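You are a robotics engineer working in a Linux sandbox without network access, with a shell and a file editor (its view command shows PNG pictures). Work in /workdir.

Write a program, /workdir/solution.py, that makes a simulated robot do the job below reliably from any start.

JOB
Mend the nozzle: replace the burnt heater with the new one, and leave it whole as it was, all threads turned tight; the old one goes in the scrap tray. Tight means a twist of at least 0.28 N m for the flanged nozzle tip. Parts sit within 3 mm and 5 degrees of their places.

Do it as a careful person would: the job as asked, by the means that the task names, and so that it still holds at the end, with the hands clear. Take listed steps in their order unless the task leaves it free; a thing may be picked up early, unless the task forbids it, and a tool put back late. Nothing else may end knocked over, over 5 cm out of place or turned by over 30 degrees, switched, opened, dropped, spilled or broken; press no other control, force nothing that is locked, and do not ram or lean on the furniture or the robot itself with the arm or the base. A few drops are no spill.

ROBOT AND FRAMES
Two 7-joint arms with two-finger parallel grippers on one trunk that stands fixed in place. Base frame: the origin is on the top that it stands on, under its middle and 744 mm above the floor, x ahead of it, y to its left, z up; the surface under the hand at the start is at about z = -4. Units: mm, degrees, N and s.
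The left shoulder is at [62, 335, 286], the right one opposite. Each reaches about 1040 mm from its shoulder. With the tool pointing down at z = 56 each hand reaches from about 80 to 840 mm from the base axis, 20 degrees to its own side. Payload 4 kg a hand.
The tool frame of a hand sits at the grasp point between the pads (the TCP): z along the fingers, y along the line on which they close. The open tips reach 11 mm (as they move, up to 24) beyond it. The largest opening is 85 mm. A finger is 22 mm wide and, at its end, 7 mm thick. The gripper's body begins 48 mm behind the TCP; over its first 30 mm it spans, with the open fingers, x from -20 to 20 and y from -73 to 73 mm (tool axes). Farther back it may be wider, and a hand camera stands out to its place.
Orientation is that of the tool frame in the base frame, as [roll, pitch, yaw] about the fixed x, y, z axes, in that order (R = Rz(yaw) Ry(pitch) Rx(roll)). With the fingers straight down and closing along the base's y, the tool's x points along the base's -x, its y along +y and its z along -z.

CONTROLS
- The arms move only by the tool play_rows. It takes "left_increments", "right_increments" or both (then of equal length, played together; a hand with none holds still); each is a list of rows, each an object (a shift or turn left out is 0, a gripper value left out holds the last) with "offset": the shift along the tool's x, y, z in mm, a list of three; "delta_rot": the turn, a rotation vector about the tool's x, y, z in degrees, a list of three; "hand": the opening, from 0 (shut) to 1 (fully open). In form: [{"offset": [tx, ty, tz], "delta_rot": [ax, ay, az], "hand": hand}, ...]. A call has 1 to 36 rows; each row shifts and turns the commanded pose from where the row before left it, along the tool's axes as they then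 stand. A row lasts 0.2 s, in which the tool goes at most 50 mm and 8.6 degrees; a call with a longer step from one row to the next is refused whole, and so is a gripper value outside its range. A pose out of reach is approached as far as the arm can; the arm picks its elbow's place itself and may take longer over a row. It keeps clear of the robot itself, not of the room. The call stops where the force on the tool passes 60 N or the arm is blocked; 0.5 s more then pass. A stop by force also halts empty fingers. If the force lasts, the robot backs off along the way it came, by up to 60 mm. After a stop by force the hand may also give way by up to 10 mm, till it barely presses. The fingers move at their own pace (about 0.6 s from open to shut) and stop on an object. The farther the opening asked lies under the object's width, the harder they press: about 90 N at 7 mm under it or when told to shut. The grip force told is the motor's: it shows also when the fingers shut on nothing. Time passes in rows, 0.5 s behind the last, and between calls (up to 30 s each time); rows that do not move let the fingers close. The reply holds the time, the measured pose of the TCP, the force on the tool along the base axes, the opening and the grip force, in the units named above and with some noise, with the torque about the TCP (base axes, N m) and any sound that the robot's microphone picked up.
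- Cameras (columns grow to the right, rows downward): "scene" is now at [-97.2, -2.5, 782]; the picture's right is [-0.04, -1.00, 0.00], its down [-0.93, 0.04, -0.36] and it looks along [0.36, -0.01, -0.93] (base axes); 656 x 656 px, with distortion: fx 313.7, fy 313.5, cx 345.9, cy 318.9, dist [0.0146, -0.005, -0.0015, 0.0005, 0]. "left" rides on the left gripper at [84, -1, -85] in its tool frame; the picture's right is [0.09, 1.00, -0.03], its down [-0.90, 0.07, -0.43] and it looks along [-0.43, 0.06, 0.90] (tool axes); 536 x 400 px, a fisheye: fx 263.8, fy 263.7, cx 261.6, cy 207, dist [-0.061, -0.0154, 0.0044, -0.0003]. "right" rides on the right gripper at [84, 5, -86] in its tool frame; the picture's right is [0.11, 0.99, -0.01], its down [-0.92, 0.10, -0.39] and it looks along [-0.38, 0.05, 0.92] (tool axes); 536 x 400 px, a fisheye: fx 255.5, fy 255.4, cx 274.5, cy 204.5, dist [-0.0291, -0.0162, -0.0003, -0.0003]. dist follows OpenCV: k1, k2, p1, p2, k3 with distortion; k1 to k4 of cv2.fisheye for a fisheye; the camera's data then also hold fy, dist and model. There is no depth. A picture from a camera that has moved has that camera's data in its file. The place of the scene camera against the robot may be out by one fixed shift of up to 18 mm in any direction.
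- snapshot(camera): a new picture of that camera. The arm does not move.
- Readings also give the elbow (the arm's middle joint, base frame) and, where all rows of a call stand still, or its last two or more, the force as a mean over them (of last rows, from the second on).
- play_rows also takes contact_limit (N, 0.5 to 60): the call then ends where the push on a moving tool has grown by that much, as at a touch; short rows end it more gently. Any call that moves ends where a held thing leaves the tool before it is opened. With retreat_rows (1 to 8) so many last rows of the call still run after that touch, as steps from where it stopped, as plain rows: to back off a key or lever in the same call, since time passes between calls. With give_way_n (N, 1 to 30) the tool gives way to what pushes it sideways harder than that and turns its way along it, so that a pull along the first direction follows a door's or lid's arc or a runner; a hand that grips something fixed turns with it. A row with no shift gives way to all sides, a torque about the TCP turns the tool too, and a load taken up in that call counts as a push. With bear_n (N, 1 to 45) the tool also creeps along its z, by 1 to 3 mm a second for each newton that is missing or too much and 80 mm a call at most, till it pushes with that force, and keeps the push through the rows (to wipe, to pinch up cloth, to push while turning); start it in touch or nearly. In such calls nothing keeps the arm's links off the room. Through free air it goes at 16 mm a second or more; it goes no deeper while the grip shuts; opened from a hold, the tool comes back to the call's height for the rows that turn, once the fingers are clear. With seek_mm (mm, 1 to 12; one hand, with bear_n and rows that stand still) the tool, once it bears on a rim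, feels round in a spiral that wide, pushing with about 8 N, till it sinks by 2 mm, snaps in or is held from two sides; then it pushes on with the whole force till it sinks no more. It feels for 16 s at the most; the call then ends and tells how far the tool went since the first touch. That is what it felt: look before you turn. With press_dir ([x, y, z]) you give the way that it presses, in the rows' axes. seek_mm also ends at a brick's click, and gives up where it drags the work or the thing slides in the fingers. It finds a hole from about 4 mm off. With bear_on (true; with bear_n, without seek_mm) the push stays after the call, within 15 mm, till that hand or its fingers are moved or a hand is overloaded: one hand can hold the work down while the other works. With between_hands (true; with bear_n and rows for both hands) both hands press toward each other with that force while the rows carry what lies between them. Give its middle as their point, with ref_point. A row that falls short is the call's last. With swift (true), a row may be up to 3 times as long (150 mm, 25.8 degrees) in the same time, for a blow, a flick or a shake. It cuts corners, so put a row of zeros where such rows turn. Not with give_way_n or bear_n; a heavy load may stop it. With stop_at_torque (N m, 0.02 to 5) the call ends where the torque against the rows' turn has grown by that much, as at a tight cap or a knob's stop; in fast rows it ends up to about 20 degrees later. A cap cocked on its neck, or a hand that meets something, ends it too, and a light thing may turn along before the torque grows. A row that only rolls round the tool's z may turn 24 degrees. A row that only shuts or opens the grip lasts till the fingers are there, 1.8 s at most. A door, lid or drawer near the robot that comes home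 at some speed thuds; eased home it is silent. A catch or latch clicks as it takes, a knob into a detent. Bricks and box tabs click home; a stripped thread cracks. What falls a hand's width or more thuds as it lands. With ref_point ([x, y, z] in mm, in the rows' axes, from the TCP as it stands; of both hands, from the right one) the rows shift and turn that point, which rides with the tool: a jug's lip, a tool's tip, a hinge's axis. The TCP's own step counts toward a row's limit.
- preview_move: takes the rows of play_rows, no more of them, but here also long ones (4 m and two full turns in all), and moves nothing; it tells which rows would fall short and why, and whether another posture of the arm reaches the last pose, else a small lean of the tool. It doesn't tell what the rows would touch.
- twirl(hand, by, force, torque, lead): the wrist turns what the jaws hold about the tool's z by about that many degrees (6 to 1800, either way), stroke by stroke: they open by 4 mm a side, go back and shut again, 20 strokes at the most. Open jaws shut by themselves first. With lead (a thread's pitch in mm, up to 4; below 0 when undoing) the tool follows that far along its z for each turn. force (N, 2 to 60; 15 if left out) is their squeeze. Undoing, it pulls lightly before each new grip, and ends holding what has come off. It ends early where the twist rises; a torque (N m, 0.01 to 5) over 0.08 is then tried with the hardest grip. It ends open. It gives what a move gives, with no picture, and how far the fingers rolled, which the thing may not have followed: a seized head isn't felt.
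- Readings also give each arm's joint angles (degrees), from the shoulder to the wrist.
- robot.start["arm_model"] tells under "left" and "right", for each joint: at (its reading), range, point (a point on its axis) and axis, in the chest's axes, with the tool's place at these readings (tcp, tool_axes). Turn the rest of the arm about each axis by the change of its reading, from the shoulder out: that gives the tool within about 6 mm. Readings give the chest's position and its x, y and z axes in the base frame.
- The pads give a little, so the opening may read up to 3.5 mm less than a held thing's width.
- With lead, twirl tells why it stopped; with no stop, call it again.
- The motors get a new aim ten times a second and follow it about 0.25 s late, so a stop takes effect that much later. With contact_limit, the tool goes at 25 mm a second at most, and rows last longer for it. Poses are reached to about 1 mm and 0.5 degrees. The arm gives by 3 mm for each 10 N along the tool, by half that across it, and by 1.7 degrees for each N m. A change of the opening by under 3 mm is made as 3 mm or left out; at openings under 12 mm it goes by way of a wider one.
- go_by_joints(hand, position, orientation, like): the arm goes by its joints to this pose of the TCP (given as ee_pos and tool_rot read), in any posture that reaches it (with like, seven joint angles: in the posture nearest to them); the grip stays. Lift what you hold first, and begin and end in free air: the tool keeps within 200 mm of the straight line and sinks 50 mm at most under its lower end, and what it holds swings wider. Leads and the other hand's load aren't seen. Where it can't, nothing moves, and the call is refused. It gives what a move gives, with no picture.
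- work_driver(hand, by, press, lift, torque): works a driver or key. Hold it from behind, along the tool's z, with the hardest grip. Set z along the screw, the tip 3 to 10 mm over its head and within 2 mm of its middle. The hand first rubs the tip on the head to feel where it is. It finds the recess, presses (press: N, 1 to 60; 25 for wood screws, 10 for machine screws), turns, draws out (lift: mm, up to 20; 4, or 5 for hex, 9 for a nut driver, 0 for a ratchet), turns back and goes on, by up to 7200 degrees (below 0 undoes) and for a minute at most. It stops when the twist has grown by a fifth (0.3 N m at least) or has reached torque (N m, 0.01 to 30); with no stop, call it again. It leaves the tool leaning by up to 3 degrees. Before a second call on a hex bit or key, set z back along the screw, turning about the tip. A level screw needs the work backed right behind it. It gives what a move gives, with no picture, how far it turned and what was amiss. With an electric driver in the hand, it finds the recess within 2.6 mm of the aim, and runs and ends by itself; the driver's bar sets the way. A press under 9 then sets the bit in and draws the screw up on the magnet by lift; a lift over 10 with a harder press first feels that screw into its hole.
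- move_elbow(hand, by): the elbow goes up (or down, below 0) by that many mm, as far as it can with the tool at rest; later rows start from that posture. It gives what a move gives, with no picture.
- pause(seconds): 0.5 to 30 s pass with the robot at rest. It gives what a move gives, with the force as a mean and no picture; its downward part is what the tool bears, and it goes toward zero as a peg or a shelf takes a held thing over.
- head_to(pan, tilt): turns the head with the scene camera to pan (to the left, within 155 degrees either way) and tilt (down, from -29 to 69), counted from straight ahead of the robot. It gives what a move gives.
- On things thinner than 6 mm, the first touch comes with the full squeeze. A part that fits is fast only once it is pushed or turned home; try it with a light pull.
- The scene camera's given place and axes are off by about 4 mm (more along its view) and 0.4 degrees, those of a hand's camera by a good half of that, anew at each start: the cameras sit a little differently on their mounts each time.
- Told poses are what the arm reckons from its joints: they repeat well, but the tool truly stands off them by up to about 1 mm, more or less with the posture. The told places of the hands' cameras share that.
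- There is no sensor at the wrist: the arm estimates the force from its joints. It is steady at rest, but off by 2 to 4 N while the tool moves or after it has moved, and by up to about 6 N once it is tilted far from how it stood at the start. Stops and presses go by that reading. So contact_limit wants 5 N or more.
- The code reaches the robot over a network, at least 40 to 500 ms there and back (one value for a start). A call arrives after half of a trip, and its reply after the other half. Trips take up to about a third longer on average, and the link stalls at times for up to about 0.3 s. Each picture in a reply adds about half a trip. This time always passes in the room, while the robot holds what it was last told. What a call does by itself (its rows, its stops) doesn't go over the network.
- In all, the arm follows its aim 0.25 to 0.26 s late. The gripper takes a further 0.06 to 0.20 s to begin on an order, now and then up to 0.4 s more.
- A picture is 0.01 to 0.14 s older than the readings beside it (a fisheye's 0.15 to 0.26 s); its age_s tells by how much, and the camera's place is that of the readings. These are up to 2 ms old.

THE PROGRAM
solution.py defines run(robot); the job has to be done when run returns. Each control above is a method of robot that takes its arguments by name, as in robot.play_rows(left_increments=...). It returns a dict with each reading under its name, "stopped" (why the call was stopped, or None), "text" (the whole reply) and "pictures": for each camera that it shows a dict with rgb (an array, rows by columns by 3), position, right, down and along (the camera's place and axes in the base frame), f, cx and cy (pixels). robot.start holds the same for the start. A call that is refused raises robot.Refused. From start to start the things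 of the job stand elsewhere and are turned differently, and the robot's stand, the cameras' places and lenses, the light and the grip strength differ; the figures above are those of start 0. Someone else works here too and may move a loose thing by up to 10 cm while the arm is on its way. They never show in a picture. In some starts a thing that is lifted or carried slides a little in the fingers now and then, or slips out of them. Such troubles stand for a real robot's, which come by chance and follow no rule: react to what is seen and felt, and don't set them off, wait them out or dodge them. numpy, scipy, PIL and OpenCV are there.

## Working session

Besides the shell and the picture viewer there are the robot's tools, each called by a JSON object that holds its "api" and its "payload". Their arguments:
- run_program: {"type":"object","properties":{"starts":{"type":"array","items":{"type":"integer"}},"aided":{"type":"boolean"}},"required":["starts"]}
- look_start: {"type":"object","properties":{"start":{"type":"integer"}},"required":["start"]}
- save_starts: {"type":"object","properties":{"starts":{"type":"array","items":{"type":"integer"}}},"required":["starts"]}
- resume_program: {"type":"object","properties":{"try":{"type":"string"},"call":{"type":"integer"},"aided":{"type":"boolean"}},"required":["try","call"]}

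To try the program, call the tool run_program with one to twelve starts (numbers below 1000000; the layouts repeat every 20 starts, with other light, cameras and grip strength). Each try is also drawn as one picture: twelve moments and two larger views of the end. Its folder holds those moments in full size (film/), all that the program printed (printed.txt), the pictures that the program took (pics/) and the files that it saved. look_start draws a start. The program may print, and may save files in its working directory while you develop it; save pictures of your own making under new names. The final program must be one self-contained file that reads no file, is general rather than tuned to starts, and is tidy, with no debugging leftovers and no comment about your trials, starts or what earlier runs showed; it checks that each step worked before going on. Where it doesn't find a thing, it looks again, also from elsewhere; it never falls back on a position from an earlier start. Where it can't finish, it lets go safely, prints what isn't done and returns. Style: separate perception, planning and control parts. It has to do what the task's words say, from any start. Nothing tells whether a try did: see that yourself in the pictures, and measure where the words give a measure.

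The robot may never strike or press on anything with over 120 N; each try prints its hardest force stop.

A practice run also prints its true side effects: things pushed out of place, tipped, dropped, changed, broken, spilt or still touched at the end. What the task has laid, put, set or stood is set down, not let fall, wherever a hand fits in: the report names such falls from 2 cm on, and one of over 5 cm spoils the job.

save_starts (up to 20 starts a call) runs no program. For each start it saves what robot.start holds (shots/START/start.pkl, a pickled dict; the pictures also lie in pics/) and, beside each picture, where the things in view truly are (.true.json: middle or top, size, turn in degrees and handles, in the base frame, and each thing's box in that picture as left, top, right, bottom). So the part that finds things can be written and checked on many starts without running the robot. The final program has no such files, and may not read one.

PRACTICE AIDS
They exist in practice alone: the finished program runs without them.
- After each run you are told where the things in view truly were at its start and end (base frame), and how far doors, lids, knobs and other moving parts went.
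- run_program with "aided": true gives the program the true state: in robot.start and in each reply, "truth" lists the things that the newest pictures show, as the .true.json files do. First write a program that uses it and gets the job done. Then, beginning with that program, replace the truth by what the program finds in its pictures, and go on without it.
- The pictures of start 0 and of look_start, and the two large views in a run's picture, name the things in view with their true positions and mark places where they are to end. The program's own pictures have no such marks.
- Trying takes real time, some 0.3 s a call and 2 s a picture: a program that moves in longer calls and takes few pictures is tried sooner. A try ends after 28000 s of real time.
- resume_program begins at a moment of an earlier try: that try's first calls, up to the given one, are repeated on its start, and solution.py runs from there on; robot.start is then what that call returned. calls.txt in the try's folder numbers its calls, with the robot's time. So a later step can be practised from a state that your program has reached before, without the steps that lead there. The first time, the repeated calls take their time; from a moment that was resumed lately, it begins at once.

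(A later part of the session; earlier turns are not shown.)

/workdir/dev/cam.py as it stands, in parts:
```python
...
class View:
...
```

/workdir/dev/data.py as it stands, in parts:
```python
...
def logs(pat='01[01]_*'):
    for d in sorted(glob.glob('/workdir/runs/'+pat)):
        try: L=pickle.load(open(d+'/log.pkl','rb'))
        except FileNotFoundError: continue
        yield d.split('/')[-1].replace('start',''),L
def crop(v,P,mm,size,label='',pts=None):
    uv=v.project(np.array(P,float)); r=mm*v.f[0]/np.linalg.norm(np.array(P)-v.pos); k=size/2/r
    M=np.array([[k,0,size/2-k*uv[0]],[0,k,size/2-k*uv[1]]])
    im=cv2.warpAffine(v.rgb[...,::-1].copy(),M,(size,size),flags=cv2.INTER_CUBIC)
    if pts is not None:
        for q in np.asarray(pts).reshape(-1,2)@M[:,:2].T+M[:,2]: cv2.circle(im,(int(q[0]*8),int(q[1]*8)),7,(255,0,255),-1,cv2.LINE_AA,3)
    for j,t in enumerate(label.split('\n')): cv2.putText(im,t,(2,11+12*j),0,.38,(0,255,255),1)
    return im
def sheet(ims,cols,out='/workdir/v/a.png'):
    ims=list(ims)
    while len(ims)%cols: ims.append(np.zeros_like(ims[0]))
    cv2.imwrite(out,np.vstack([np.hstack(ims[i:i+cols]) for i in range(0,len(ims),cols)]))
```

View /workdir/v/a.png

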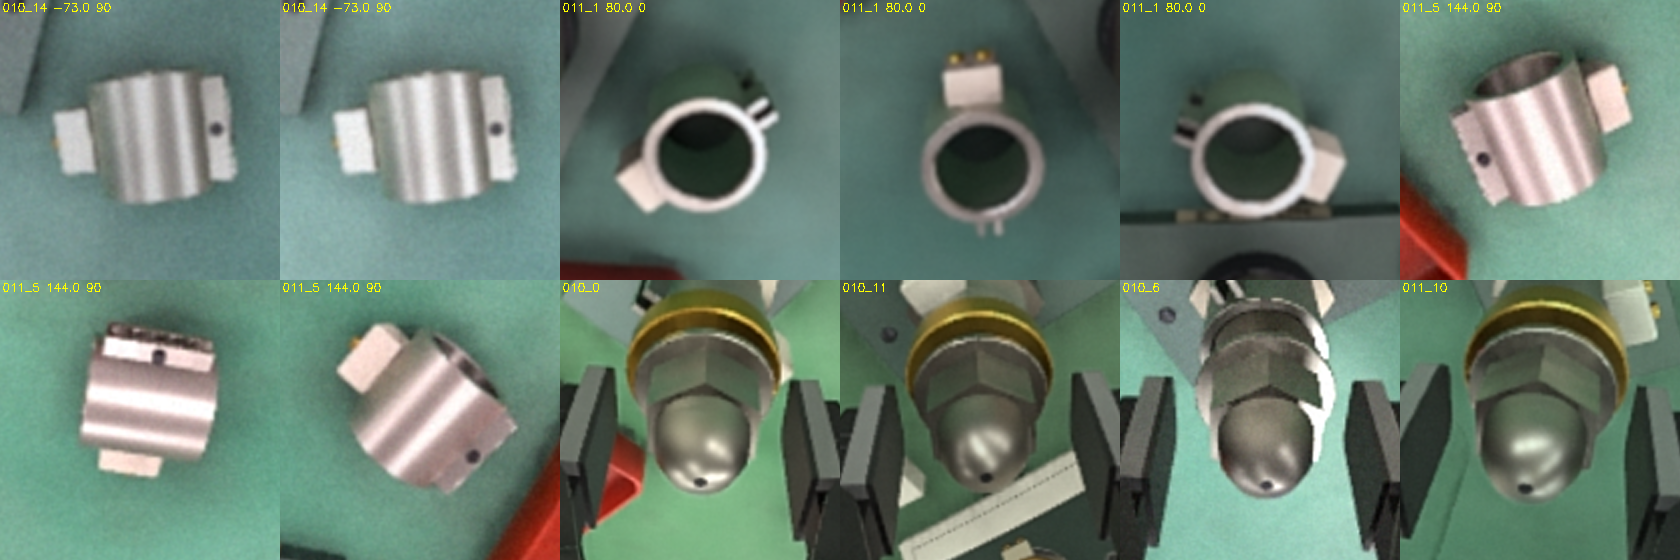

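```bash
cd /workdir && ls -la . dev runs v | head -120 && cat dev/cam.py dev/data.py
```

```text
.:
total 48
drwxr-xr-x  8 agent agent  4096 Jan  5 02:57 .
drwxr-xr-x 22 root  root   4096 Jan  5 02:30 ..
drwxr-xr-x  2 agent agent  4096 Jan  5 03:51 dev
drwxr-xr-x  2 agent agent  4096 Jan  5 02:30 pics
drwxr-xr-x 29 agent agent  4096 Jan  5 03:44 runs
drwxr-xr-x 22 agent agent  4096 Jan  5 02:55 shots
-rw-r--r--  1 agent agent 12510 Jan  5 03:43 solution.py
drwxr-xr-x  3 agent agent  4096 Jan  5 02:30 start0
drwxr-xr-x  2 agent agent  4096 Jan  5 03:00 v

dev:
total 84
drwxr-xr-x 2 agent agent  4096 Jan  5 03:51 .
drwxr-xr-x 8 agent agent  4096 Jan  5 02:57 ..
-rw-r--r-- 1 agent agent  2755 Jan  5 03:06 base.py
-rw-r--r-- 1 agent agent  1720 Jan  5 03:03 cam.py
-rw-r--r-- 1 agent agent 12510 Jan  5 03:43 d1.py
-rw-r--r-- 1 agent agent  1145 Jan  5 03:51 data.py
-rw-r--r-- 1 agent agent   930 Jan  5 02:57 e1.py
-rw-r--r-- 1 agent agent  1421 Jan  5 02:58 e2.py
-rw-r--r-- 1 agent agent  1093 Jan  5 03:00 e3.py
-rw-r--r-- 1 agent agent  1352 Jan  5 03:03 e4.py
-rw-r--r-- 1 agent agent  1197 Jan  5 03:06 e5.py
-rw-r--r-- 1 agent agent   661 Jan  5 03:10 e6.py
-rw-r--r-- 1 agent agent   516 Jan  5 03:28 e7.py
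-rw-r--r-- 1 agent agent   855 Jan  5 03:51 held.py
-rw-r--r-- 1 agent agent  4502 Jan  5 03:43 lib1.py
-rw-r--r-- 1 agent agent   814 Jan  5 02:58 mont.py
-rw-r--r-- 1 agent agent  1277 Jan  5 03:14 t1.py

runs:
total 116
drwxr-xr-x 29 agent agent 4096 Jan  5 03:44 .
drwxr-xr-x  8 agent agent 4096 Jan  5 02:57 ..
drwxr-xr-x  4 agent agent 4096 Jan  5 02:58 002_start0
drwxr-xr-x  4 agent agent 4096 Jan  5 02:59 003_start9
drwxr-xr-x  4 agent agent 4096 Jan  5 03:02 004_start9
drwxr-xr-x  4 agent agent 4096 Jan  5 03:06 005_start9
drwxr-xr-x  4 agent agent 4096 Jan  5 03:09 006_start9
drwxr-xr-x  4 agent agent 4096 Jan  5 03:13 007_start9
drwxr-xr-x  4 agent agent 4096 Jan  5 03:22 008_start0
drwxr-xr-x  4 agent agent 4096 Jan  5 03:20 008_start11
drwxr-xr-x  4 agent agent 4096 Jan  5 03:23 008_start14
drwxr-xr-x  4 agent agent 4096 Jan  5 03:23 008_start6
drwxr-xr-x  4 agent agent 4096 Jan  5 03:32 009_start14
drwxr-xr-x  4 agent agent 4096 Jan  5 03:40 010_start0
drwxr-xr-x  4 agent agent 4096 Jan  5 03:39 010_start11
drwxr-xr-x  4 agent agent 4096 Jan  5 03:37 010_start14
drwxr-xr-x  4 agent agent 4096 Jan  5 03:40 010_start6
drwxr-xr-x  4 agent agent 4096 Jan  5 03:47 011_start1
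drwxr-xr-x  4 agent agent 4096 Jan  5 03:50 011_start10
drwxr-xr-x  4 agent agent 4096 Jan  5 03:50 011_start12
drwxr-xr-x  4 agent agent 4096 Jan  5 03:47 011_start13
drwxr-xr-x  4 agent agent 4096 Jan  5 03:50 011_start15
drwxr-xr-x  4 agent agent 4096 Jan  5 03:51 011_start18
drwxr-xr-x  4 agent agent 4096 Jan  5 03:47 011_start2
drwxr-xr-x  4 agent agent 4096 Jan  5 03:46 011_start3
drwxr-xr-x  4 agent agent 4096 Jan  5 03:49 011_start4
drwxr-xr-x  4 agent agent 4096 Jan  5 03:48 011_start5
drwxr-xr-x  4 agent agent 4096 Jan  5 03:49 011_start7
drwxr-xr-x  4 agent agent 4096 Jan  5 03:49 011_start8

v:
total 18964
drwxr-xr-x 2 agent agent    4096 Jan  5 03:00 .
drwxr-xr-x 8 agent agent    4096 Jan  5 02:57 ..
-rw-r--r-- 1 agent agent 1159902 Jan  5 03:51 a.png
-rw-r--r-- 1 agent agent 2153592 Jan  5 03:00 b.png
-rw-r--r-- 1 agent agent 3191941 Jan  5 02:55 m0.png
-rw-r--r-- 1 agent agent 3555939 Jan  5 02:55 m1.png
-rw-r--r-- 1 agent agent 3030668 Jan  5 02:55 m2.png
-rw-r--r-- 1 agent agent 3130895 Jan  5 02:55 m3.png
-rw-r--r-- 1 agent agent 3172996 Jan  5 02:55 m4.png
import numpy as np, cv2, json
class View:
    def __init__(s,pic):
        s.rgb=np.asarray(pic['rgb']); s.pos=np.array(pic['position'],float)
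        A=np.array([pic['right'],pic['down'],pic['along']],float); u,_,vt=np.linalg.svd(A); s.A=u@vt
        s.f=np.array([pic['f'],pic.get('fy',pic['f'])]); s.c=np.array([pic['cx'],pic['cy']]); s.d=np.array(pic.get('dist',[0]*5),float); s.fish=pic.get('model')=='fisheye'
    def project(s,P):
        q=(np.asarray(P,float)-s.pos)@s.A.T; d=s.d
        if s.fish:
            r=np.hypot(q[...,0],q[...,1])+1e-9; th=np.arctan2(r,q[...,2]); t2=th*th
            k=th*(1+t2*(d[0]+t2*(d[1]+t2*(d[2]+t2*d[3]))))/r
            return q[...,:2]*k[...,None]*s.f+s.c
        x=q[...,0]/q[...,2]; y=q[...,1]/q[...,2]; r2=x*x+y*y; k=1+r2*(d[0]+r2*(d[1]+r2*d[4]))
        return np.stack([x*k+2*d[2]*x*y+d[3]*(r2+2*x*x),y*k+d[2]*(r2+2*y*y)+2*d[3]*x*y],-1)*s.f+s.c
    def ray(s,uv):
        uv=np.asarray(uv,float).reshape(-1,1,2); K=np.array([[s.f[0],0,s.c[0]],[0,s.f[1],s.c[1]],[0,0,1]])
        n=(cv2.fisheye.undistortPoints(uv,K,s.d) if s.fish else cv2.undistortPoints(uv,K,s.d)).reshape(-1,2)
        r=np.c_[n,np.ones(len(n))]@s.A; return r/np.linalg.norm(r,axis=1)[:,None]
    def hit(s,uv,z):
        r=s.ray(uv); return s.pos+r*((z-s.pos[2])/r[:,2])[:,None]
    def plan(s,c,z,half,res):
        g=np.arange(-half,half+1e-6,res); X,Y=np.meshgrid(c[0]-g,c[1]-g,indexing='ij')
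        uv=s.project(np.stack([X,Y,np.full_like(X,z)],-1)).astype(np.float32)
        return cv2.remap(s.rgb,uv[...,0],uv[...,1],cv2.INTER_CUBIC)
def load(f):
    f=f.replace('.png','').replace('.json','')
    d=json.load(open(f+'.json')); d['rgb']=cv2.imread(f+'.png')[...,::-1].copy(); return View(d)
import sys,pickle,glob,cv2,numpy as np
sys.path.insert(0,'/workdir/dev')
TIP,COL,OLD,NEW='flanged nozzle tip','retaining collar','burnt heater','new heater'
def logs(pat='01[01]_*'):
    for d in sorted(glob.glob('/workdir/runs/'+pat)):
        try: L=pickle.load(open(d+'/log.pkl','rb'))
        except FileNotFoundError: continue
        yield d.split('/')[-1].replace('start',''),L
def crop(v,P,mm,size,label='',pts=None):
    uv=v.project(np.array(P,float)); r=mm*v.f[0]/np.linalg.norm(np.array(P)-v.pos); k=size/2/r
    M=np.array([[k,0,size/2-k*uv[0]],[0,k,size/2-k*uv[1]]])
    im=cv2.warpAffine(v.rgb[...,::-1].copy(),M,(size,size),flags=cv2.INTER_CUBIC)
    if pts is not None:
        for q in np.asarray(pts).reshape(-1,2)@M[:,:2].T+M[:,2]: cv2.circle(im,(int(q[0]*8),int(q[1]*8)),7,(255,0,255),-1,cv2.LINE_AA,3)
    for j,t in enumerate(label.split('\n')): cv2.putText(im,t,(2,11+12*j),0,.38,(0,255,255),1)
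    return im
def sheet(ims,cols,out='/workdir/v/a.png'):
    ims=list(ims)
    while len(ims)%cols: ims.append(np.zeros_like(ims[0]))
    cv2.imwrite(out,np.vstack([np.hstack(ims[i:i+cols]) for i in range(0,len(ims),cols)]))
```

```bash
cd /workdir && cat dev/d1.py
```

```text
import numpy as np, cv2, pickle
from collections import namedtuple
from scipy.spatial.transform import Rotation as Rot
TIP,COL,OLD,NEW='flanged nozzle tip','retaining collar','burnt heater','new heater'
LOG=[];HELD=[]
def wrap(a): return (a+180)%360-180
def head(a): return np.array([np.cos(np.radians(a)),np.sin(np.radians(a)),0])
def azim(v): return np.degrees(np.arctan2(v[1],v[0]))
def axes(yaw,tilt=0):
    x=head(yaw); z=np.array([0,0,-1.])
    return np.column_stack([x,np.cross(z,x),z])@Rot.from_euler('y',-tilt,degrees=True).as_matrix()
UP=np.array([0,0,1.])
class Lost(Exception): pass
class Hand:
    def __init__(s,robot,side):
        s.r=robot; s.side=side; m=robot.start['arm_model'][side]
        s.sh=np.array(m['point'][0])*[1,1,0]+robot.start['chest position']; s.sign=m['axis'][0][2]
        s.note(robot.start)
    def g(s,k): return s.last[s.side+'_'+k]
    def note(s,r,tag=None):
        s.last=r; s.p=np.array(s.g('ee_pos'),float); s.R=Rot.from_euler('xyz',s.g('tool_rot'),degrees=True).as_matrix()
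        s.yaw=azim(s.R[:,1])+90; s.tilt=np.degrees(np.arctan2(-s.R[2,0],-s.R[2,2]))
        extra=[x[:150] for x in r['text'].split('\n') if not x.startswith(('left_','right_','chest','head ','t:','left joints','right joints'))]
        if tag: print(tag,r['t'],s.p,'y%.1f t%.1f'%(s.yaw,s.tilt),'F',s.g('ft_force'),'w',s.g('gripper_width'),'q',np.round(s.g('joint angles')).astype(int).tolist(),*extra)
        return r
    def unwrap(s,p,yaw,tilt):
        az=azim(p-310*axes(yaw,tilt)[:,2]-s.sh); return az+wrap(yaw-az)
    def cost(s,p,yaw,tilt):
        w=p-310*axes(yaw,tilt)[:,2]-s.sh; d=np.linalg.norm(w); d2=np.linalg.norm(w+[0,0,100])
        return max(0,262-d)*5+max(0,d2-715)*5+max(0,abs(wrap(yaw-azim(w)))-135)*2+abs(tilt)
    def go(s,p,yaw=None,tilt=0,step=35,hand=None,tag='go',**kw):
        p=np.array(p,float); yaw=s.yaw if yaw is None else yaw
        y0=azim(s.p-310*s.R[:,2]-s.sh)+s.sign*s.g('joint angles')[6]; y0+=wrap(s.yaw-y0); y1=s.unwrap(p,yaw,tilt)
        n=int(max(1,np.ceil(np.linalg.norm(p-s.p)/step),np.ceil(np.hypot(y1-y0,tilt-s.tilt)/7)))
        rows=[];P,R=s.p,s.R
        for i in range(1,n+1):
            f=i/n; P2=s.p+(p-s.p)*f; R2=axes(y0+(y1-y0)*f,s.tilt+(tilt-s.tilt)*f)
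            rows.append({'offset':(R.T@(P2-P)).tolist(),'delta_rot':Rot.from_matrix(R.T@R2).as_rotvec(degrees=True).tolist()}); P,R=P2,R2
        if hand is not None: rows[0]['hand']=hand/85
        for i in range(0,n,36):
            r=s.note(s.r.play_rows(**{s.side+'_increments':rows[i:i+36]},**kw),tag+str(np.round(p).astype(int).tolist()))
            if r['stopped']:
                if 'as much as was asked' not in r['stopped']:
                    s.snap('stopped',TIP,COL,OLD,NEW); s.r.pause(seconds=2); s.snap('stopped',TIP,COL,OLD,NEW); s.snap('stopped',TIP,COL,OLD,NEW,cam='scene'); raise Lost(r['stopped'])
                break
        return r
    def roll(s,deg,rise=0,per=15,**kw):
        n=int(np.ceil(abs(deg)/per))
        r=s.note(s.r.play_rows(**{s.side+'_increments':[{'offset':[0,0,-rise/n],'delta_rot':[0,0,deg/n]}]*n},**kw),'roll%d'%deg); print('   Tz',s.g('ft_torque')[2]); return r
    def grip(s,w): return s.note(s.r.play_rows(**{s.side+'_increments':[{'hand':w/85}]}),'grip%.0f'%w)
    def call(s,name,**kw): return s.note(getattr(s.r,name)(hand=s.side,**kw),name)
    def home(s,p,yaw):
        p=np.array(p,float); w=p+310*UP-s.sh; az=azim(w); d=np.linalg.norm(w)
        q4=180-np.degrees(np.arccos((420**2+314**2-d*d)/(2*420*314)))
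        q2=np.degrees(np.arccos(w[2]/d)-np.arccos((420**2+d*d-314**2)/(2*420*d)))
        like=[s.sign*az,q2,0,q4,0,180-q2-q4,s.sign*wrap(yaw-az)]
        s.call('go_by_joints',position=p.tolist(),orientation=Rot.from_matrix(axes(yaw)).as_euler('xyz',degrees=True).tolist(),like=[float(x) for x in like])
    def snap(s,tag,*names,cam=None,held=False):
        if cam is None: s.note(s.r.play_rows(**{s.side+'_increments':[{}]}))
        r=s.r.snapshot(camera=cam or s.side); T={t['name']:t for t in r['truth']}
        LOG.append(dict(tag=tag,pic=r['pictures'][cam or s.side],truth=T,p=s.p,R=s.R,w=s.g('gripper_width'),cam=cam or s.side))
        if held: HELD.append(names[0])
        LOG[-1]['name']=names[0] if names else None
        for n in names:
            t=T.get(n)
            if t: print('   HELD' if held else '   TRUE',tag,n,np.round(s.R.T@(t['centre']-s.p),1) if held else t['centre'],'yaw',round(wrap(t['yaw']-s.yaw)) if held else t['yaw'],'tilt',t['tilt'])
        return T
def job(robot):
    a=Hand(robot,'left'); b=Hand(robot,'right')
    T={t['name']:t for t in robot.start['truth']}
    for cam,h in (('scene',a),('left',a),('right',b)): LOG.append(dict(tag='start',pic=robot.start['pictures'][cam],truth=T,p=h.p,R=h.R,w=85,cam=cam))
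    c=np.array(T[COL]['centre'])*[1,1,0]; z0=T[NEW]['foot_top_z'][0]; sc=(T[COL]['foot_top_z'][1]-z0)/94.5; c[2]=z0
    psi=T[OLD]['yaw']; front=psi-90; rest=c+125*head(psi)+60*head(psi+90)
    tr=T['scrap tray']; tray=np.array(tr.get('top',tr.get('centre')))*[1,1,0]+UP*(z0+4)
    b.go(b.p*[1,1,0]+UP*440); a.go(a.p*[1,1,0]+UP*440)
    b.snap('survey'); a.snap('survey')
    b.home([230,-590,470],180); b.snap('survey')
    az=azim(c-a.sh)
    a.home(c+UP*400,az-110); a.snap('survey'); a.snap('survey',cam='scene')
    for d in (0,120,240):
        p=c+UP*380+head(az+90+d)*170
        w=p+310*UP-a.sh
        if np.linalg.norm(w)>700: p-=w*[1,1,0]/np.linalg.norm(w[:2])*(np.linalg.norm(w)-700)*1.4
        a.go(p,azim(p-a.sh)+np.clip(wrap(90+d),-130,130)); a.snap('survey')
    a.snap('survey',cam='scene')
    a.go(c+UP*380,az-130)
    mid=c*.7+rest*.3
    for rel,z,t in ((-135,175,0),(-45,200,20),(45,175,0),(135,200,-15),(0,260,0)):
        a.go(mid+UP*z,az+rel,t); a.snap('station')
    yaw=az+np.clip(wrap(front-az),-110,110)
    def at(p,z): return np.array([p[0],p[1],z0+z])
    def down_to(p,z,yaw,tilt=0): 
        a.go(at(p,z+15),yaw,tilt); a.go(at(p,z),yaw,tilt,step=8)
    def put(p,z,yaw,tilt,name,above,depth=4):
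        a.go(at(p,z+above+12),yaw,tilt); a.go(at(p,z+above),yaw,tilt,step=6); a.snap('held_low',name,held=True)
        a.go(at(p,z-depth),yaw,tilt,step=2.5,contact_limit=7,tag='PUT')
        if a.p[2]>z0+z+4:
            a.note(robot.play_rows(left_increments=[{}]*4,bear_n=12,seek_mm=5,press_dir=(a.R.T@-UP).tolist()),'SEEK')
        a.snap('put',name)
    top=94.5*sc
    a.go(at(c,top+70),yaw,hand=55); a.snap('nozzle',TIP)
    zt=top+3*sc+26
    def flats(p,yaw):
        AF=26.3*sc; ph=np.arange(-30,30.); err=np.zeros(60); off=0
        for i in range(5):
            a.grip(15); w=a.g('gripper_width')
            if w<AF+.8: break
            err+=(AF/np.cos(np.pi/6)*np.cos(np.radians((off-ph)%60-30))-w)**2
            off=ph[np.argmin(err)]; a.grip(44); a.go(p,yaw+off)
        print('FLATS',i,w,w/sc); return yaw+off,w
    down_to(c,zt,yaw); ys=az-100; a.go(at(c,zt),ys); ys,w=flats(at(c,zt),ys); a.snap('tip_gripped',TIP,held=True)
    for i in range(14):
        a.roll(-120,.55); z=a.p[2]
        a.note(robot.play_rows(left_increments=[{'offset':[0,0,-1.5]}]*2),'pull')
        if a.p[2]-z>1.5: break
        a.note(robot.play_rows(left_increments=[{'offset':[0,0,3]},{'hand':44/85}]+[{'delta_rot':[0,0,20]}]*6))
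        a.go(at(c,zt+.55*(i+1)),ys); a.grip(15)
    print('UNSCREWED',i+1,'loose',(T[TIP]['yaw']-psi)%360)
    a.snap('tip_off',TIP,held=True)
    a.go(at(a.p,top+62),step=8); a.snap('held',TIP,held=True)
    a.go(at(rest,top+62),yaw); a.snap('held',TIP,held=True)
    put(rest,16+zt-top,yaw,0,TIP,18); a.grip(45); a.go(at(rest,100),yaw); a.snap('rest',TIP)
    a.go(at(rest,top+50),yaw,hand=62); a.go(at(c,top+50),yaw); a.snap('collar_on',COL)
    zc=top-12*sc+24
    down_to(c,zc,yaw); a.grip(43*sc-6); a.snap('collar_gripped',COL,held=True); a.go(at(c,top+45),yaw,step=8); a.snap('held',COL,held=True)
    nh=np.array(T[NEW]['centre'])
    cands=[c+head(d)*r for d in range(0,360,15) for r in (110,130,150)]
    lf=T['leaflet']
    def free(p): return min(90,np.linalg.norm(np.maximum(0,[abs((p-c)@head(psi))-65,abs((p-c)@head(psi+90))-44])),np.linalg.norm((p-nh)[:2])-30,np.linalg.norm((p-rest)[:2])-45,np.linalg.norm((p-tray)[:2])-100,np.linalg.norm(p[:2])-150,np.linalg.norm((p-a.sh)[:2])-220,(np.array(lf['centre'])-p)@head(lf['yaw']+90)-110)
    spot=max(cands,key=free)
    a.go(at(spot,top+45),yaw); put(spot,24,yaw,0,COL,10); a.grip(62); a.go(at(spot,80),yaw); a.snap('collar_table',COL)
    def plan(p0,h0,p1,h1):
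        best=[]
        for off in (0,15,-15,30,-30):
            for flip in (0,180):
                for t in range(-25,26,5):
                    y0=h0+off+flip
                    for y1 in ([h1+off+flip] if h1 is not None else y0+np.arange(-180,180,15)):
                        best.append((a.cost(p0,y0,t)+a.cost(p1,y1,t)+abs(off)*.6+abs(wrap(y1-y0))*.02+sum(max(0,170-np.linalg.norm((p+head(y)*90)[:2]))+max(0,130-np.linalg.norm((p+head(y)*90-b.sh)[:2])) for p,y in ((p0,y0),(p1,y1))),y0,y1,t))
        print('plan',min(best)); return min(best)[1:]
    zh=82.7*sc-7
    y0,y1,t=plan(at(c,zh),front,at(tray,40),None)
    a.go(at(spot,top+50),yaw); a.go(at(c,top+50),y0,t); a.snap('old_on',OLD)
    down_to(c,zh,y0,t); a.grip(38*sc-7); a.snap('old_gripped',OLD,held=True); a.go(at(c,top+55),y0,t,step=8); a.snap('held',OLD,held=True)
    a.go(at(tray,top+55),y1,t); a.snap('held',OLD,held=True); put(tray,4+39.3*sc-7,y1,t,OLD,10); a.grip(60); a.go(at(tray,top+50),y1,t); a.snap('tray',OLD)
    def newpos(T):
        n=T[NEW]; return np.array(n['centre'])-2.7*head(n['yaw']-90),n['yaw']-90
    nh,hh=newpos(T); y0,y1,t=plan(at(nh,32),hh,at(c,zh),front)
    a.go(at(c,top+50),y1,t); a.snap('barrel')
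    for i in range(3):
        a.go(at(nh,top+50),y0,t); a.snap('new_high',NEW); a.go(at(nh,80),y0,t); T2=a.snap('new_table',NEW)
        if NEW not in T2: T2=a.snap('new_lost',NEW,cam='scene')
        n2,h2=newpos(T2)
        if np.linalg.norm(n2-nh)<2: break
        nh,hh=n2,h2; a.go(at(a.p,top+50),y0,t); y0,y1,t=plan(at(nh,32),hh,at(c,zh),front)
    down_to(nh,39.3*sc-7,y0,t); a.grip(38*sc-7); a.snap('new_gripped',NEW,held=True); a.go(at(nh,top+55),y0,t); a.snap('held',NEW,held=True)
    a.go(at(c,top+55),y1,t); put(c,zh,y1,t,NEW,51*sc+6); a.grip(60); a.go(at(c,top+50),y1,t); T2=a.snap('new_on',NEW)
    for i in range(3):
        a.go(at(spot,top+50),yaw); a.go(at(spot,60),yaw); T2=a.snap('collar_table',COL)
        if COL not in T2: T2=a.snap('col_lost',COL,cam='scene')
        s2=np.array(T2[COL]['centre']); d=np.linalg.norm((s2-spot)[:2]); spot=s2
        if d<4: break
        a.go(at(a.p,top+50))
    down_to(spot,24,yaw); a.grip(43*sc-6); a.go(at(spot,top+45),yaw); a.snap('held',COL,held=True)
    a.go(at(c,top+45),yaw); put(c,zc,yaw,0,COL,18); a.grip(60); a.go(at(c,top+50),yaw); a.snap('collar_on',COL,NEW)
    a.go(at(rest,top+50),yaw,hand=50); a.go(at(rest,95),yaw); T2=a.snap('rest',TIP); k=T2[TIP]['centre']
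    down_to(k,16+zt-top,yaw); yk,w=flats(at(k,16+zt-top),yaw); a.go(at(k,75),yk,step=8); a.go(at(k,top+65),yk); a.snap('held',TIP,held=True)
    ys=az+20
    a.go(at(c,top+65),ys); put(c,zt+4,ys,0,TIP,12); zs=a.p[2]-z0; a.grip(44); a.snap('tip_standing',TIP); a.go(at(c,zs),ys); tot=0
    for i in range(14):
        a.grip(w-4); a.roll(4,-.7); y=a.yaw; r=a.roll(116,-.55,per=8,stop_at_torque=.5); tot+=4+(y-a.yaw+20)%360-20
        if r['stopped']:
            a.grip(15); tq=[]
            for j in range(15):
                a.note(robot.play_rows(left_increments=[{'delta_rot':[0,0,1]}])); tq.append((round(a.yaw,1).item(),a.g('ft_torque')[2],[t['yaw'] for t in robot.snapshot(camera='left')['truth'] if t['name']==TIP][0]))
                if tq[-1][1]>.8: break
            print('TIGHT',tot,tq,a.g('gripper_width'))
            if tq[-1][1]>.8: break
        ye=a.yaw; a.grip(44); a.go(at(c,zs-tot/360*1.65),ys+(ye-ys+30)%60-30)
    a.grip(44)
    a.go(at(a.p,top+70),a.yaw); a.go(at(c,top+70),yaw); a.snap('done',TIP,COL,NEW,OLD); a.go(at(c,330),yaw)
def run(robot):
    try: job(robot)
    except Lost as e:
        print('LOST',e); a=Hand(robot,'left'); a.note(robot.pause(seconds=1)); a.go(a.p*[1,1,0]+UP*250,hand=85)
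        T={**LOG[-1]['truth'],**a.snap('fallen_high',HELD[-1])}
        if HELD[-1] in T:
            p=np.array(T[HELD[-1]]['centre']); az=azim(p-a.sh)
            for rel,z in ((-120,150),(-120,110),(0,110),(120,110)): a.go(p*[1,1,0]+UP*z,az+rel); a.snap('fallen',HELD[-1])
            a.go(a.p*[1,1,0]+UP*250)
    finally: pickle.dump(LOG,open('log.pkl','wb'))
    print('\n'*3000)
```

View /workdir/start0/pics/000_scene.png

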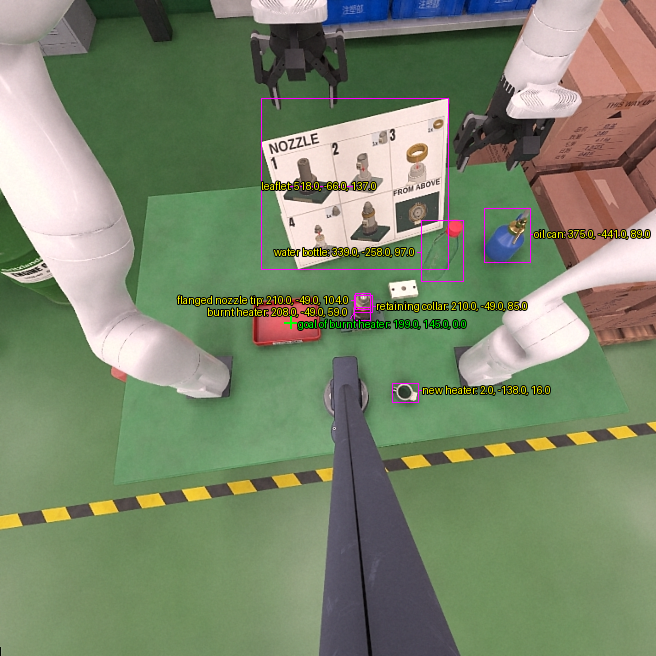

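```bash
cd /workdir && cat > dev/t2.py <<'E'
from data import *
from cam import *
import sys
name=sys.argv[1]; tags=sys.argv[2].split(',')
for n,L in logs(name):
    ims=[]
    for e in L:
        if e['tag'] in tags and e['cam']!='scene':
            im=e['pic']['rgb'][...,::-1].copy(); cv2.putText(im,n+' '+e['tag'],(5,15),0,.5,(0,255,255),1); ims.append(im)
    sheet(ims[:12],3)
    print([(e['tag']) for e in L])
    for k,t in L[0]['truth'].items(): print(k,{a:b for a,b in t.items() if a!='name'})
E
python dev/t2.py 011_start4 survey,station,nozzle
```

```text
['start', 'start', 'start', 'survey', 'survey', 'survey', 'survey', 'survey', 'survey', 'survey', 'survey', 'survey', 'station', 'station', 'station', 'station', 'station', 'nozzle', 'tip_gripped', 'tip_off', 'held', 'held', 'held_low', 'put', 'rest', 'collar_on', 'collar_gripped', 'held', 'held_low', 'put', 'collar_table', 'old_on', 'old_gripped', 'held', 'held', 'held_low', 'put', 'tray', 'barrel', 'new_high', 'new_table', 'new_gripped', 'held', 'held_low', 'put', 'new_on', 'collar_table', 'held', 'held_low', 'put', 'collar_on', 'rest', 'held', 'held_low', 'put', 'tip_standing', 'done']
new heater {'centre': [271.0, -176.0, 17.0], 'size': [38.0, 55.0, 39.0], 'yaw': 174.0, 'tilt': 0, 'foot_top_z': [-3.0, 36.0]}
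retaining collar {'centre': [255.0, -41.0, 84.0], 'size': [42.0, 42.0, 12.0], 'yaw': -83.0, 'tilt': 0, 'foot_top_z': [78.0, 90.0]}
flanged nozzle tip {'centre': [255.0, -41.0, 103.0], 'size': [37.0, 37.0, 45.0], 'yaw': -129.0, 'tilt': 0, 'foot_top_z': [81.0, 125.0]}
burnt heater {'centre': [252.0, -41.0, 59.0], 'size': [38.0, 55.0, 39.0], 'yaw': -83.0, 'tilt': 0, 'foot_top_z': [40.0, 78.0]}
scrap tray {'centre': [287.0, 194.0, 12.0], 'size': [165.0, 124.0, 29.0], 'yaw': -95.0, 'tilt': 0, 'foot_top_z': [-3.0, 27.0]}
masterbatch jar {'centre': [407.0, -351.0, 70.0], 'size': [100.0, 98.0, 146.0], 'yaw': 17.0, 'tilt': 0, 'foot_top_z': [-3.0, 143.0]}
leaflet {'centre': [534.0, 22.0, 125.0], 'size': [404.0, 185.0, 255.0], 'yaw': -95.0, 'tilt': 0, 'foot_top_z': [-3.0, 252.0]}
steel flask {'centre': [401.0, 465.0, 118.0], 'size': [72.0, 98.0, 241.0], 'yaw': 78.0, 'tilt': 0, 'foot_top_z': [-3.0, 238.0]}
```

View /workdir/v/a.png

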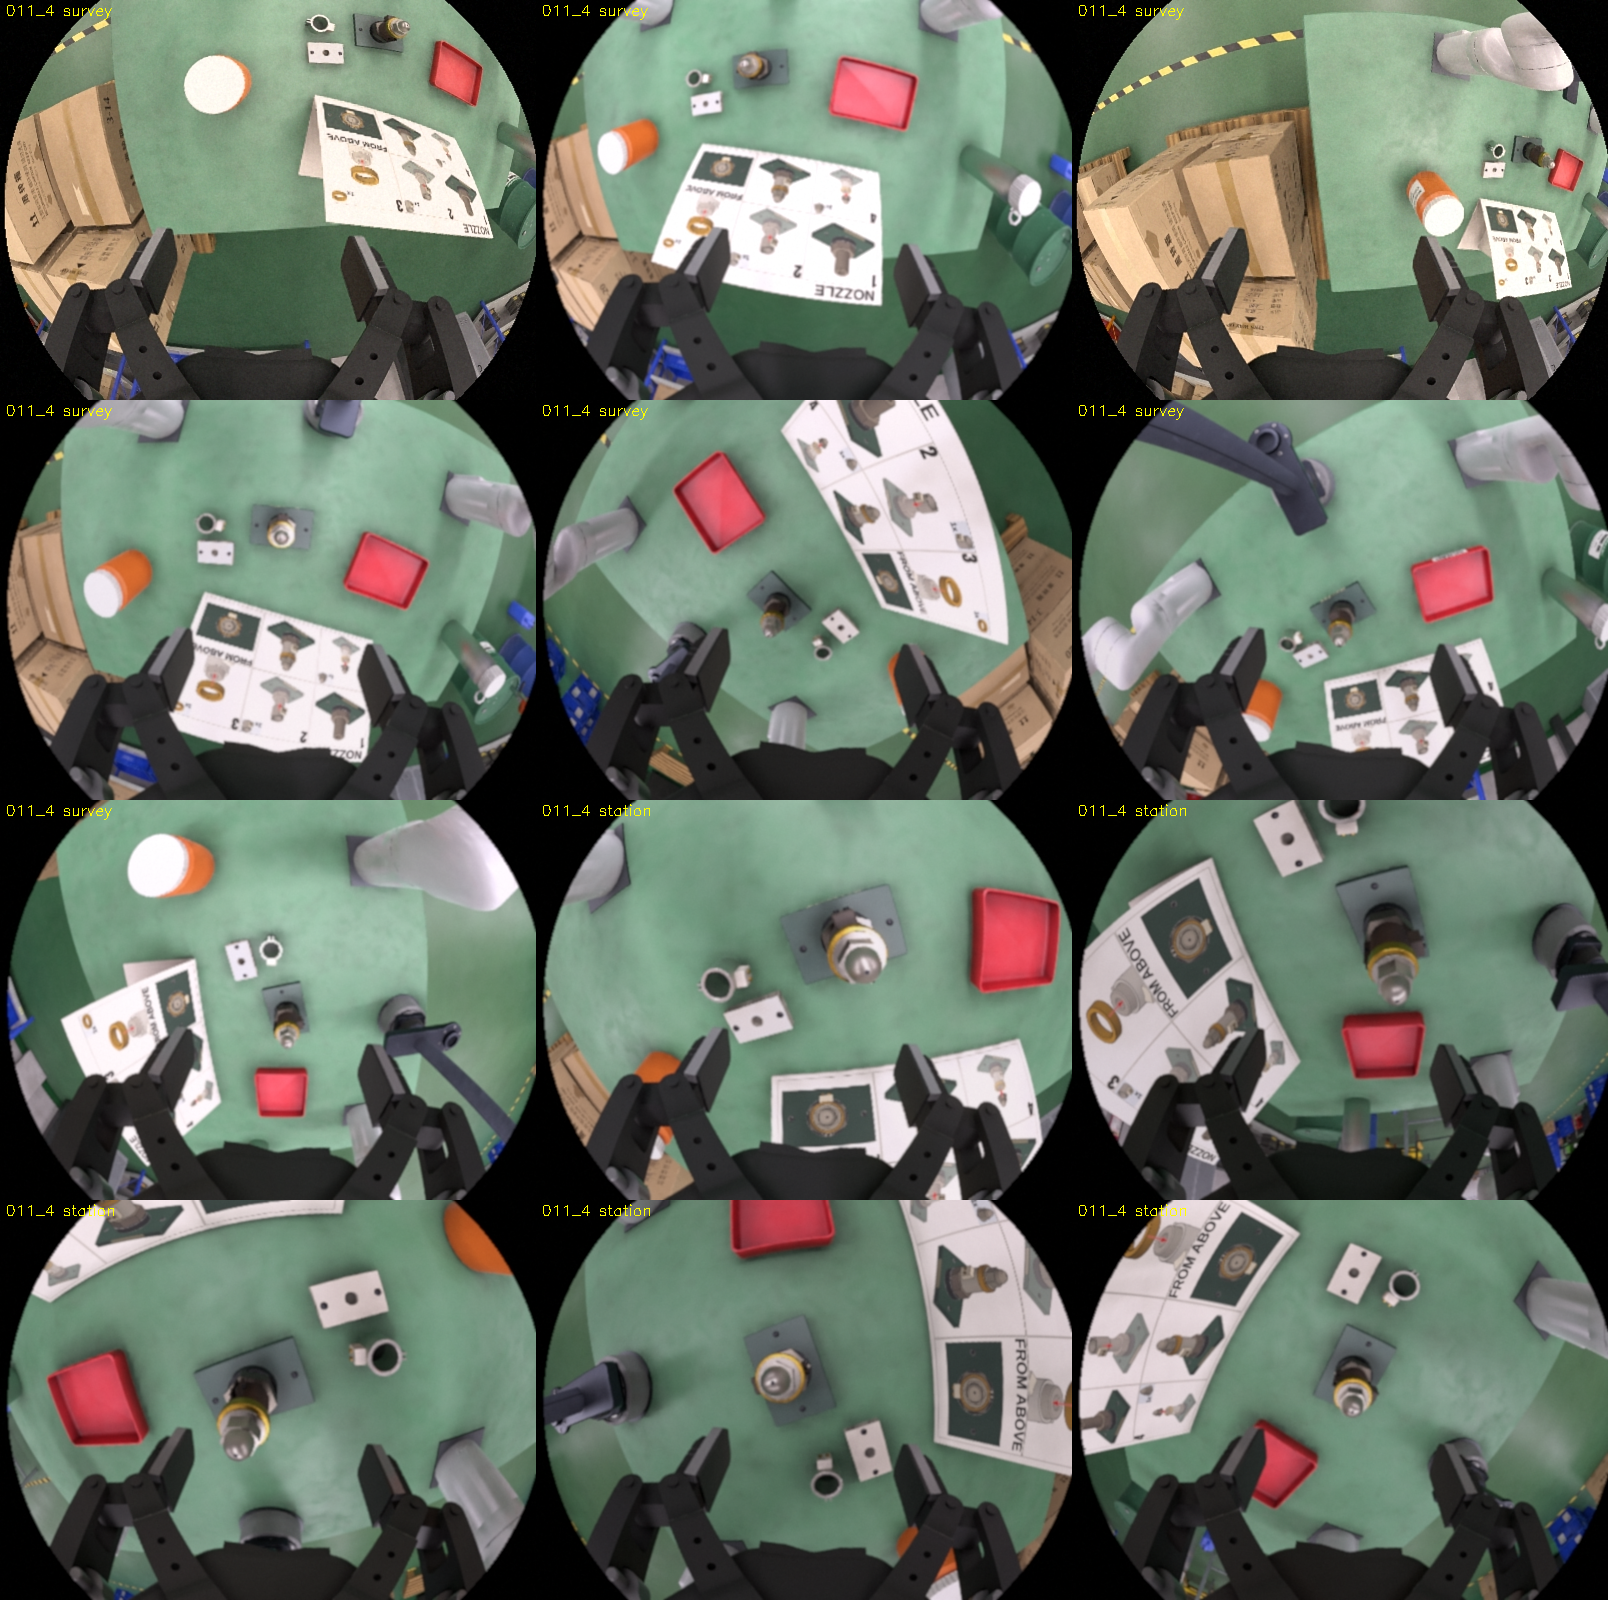

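```bash
cd /workdir && python dev/t2.py 011_start7 nozzle,tip_gripped,rest,collar_on,collar_gripped,collar_table,old_on,old_gripped,tray,barrel,new_high,new_table >/dev/null; cp v/a.png v/b.png; python - <<'E'
import sys; sys.path.insert(0,'dev')
from data import *
from cam import *
ims=[]
for n,L in logs():
    for e in L:
        if e['tag']=='fallen' and e['name'] in e['truth']:
            t=e['truth'][e['name']]
            ims.append(crop(View(e['pic']),t['centre'],55,260,'%s %s\n%s %s'%(n,e['name'],t['yaw'],t['tilt'])))
sheet(ims,6)
E
```

```text
(no output)
```

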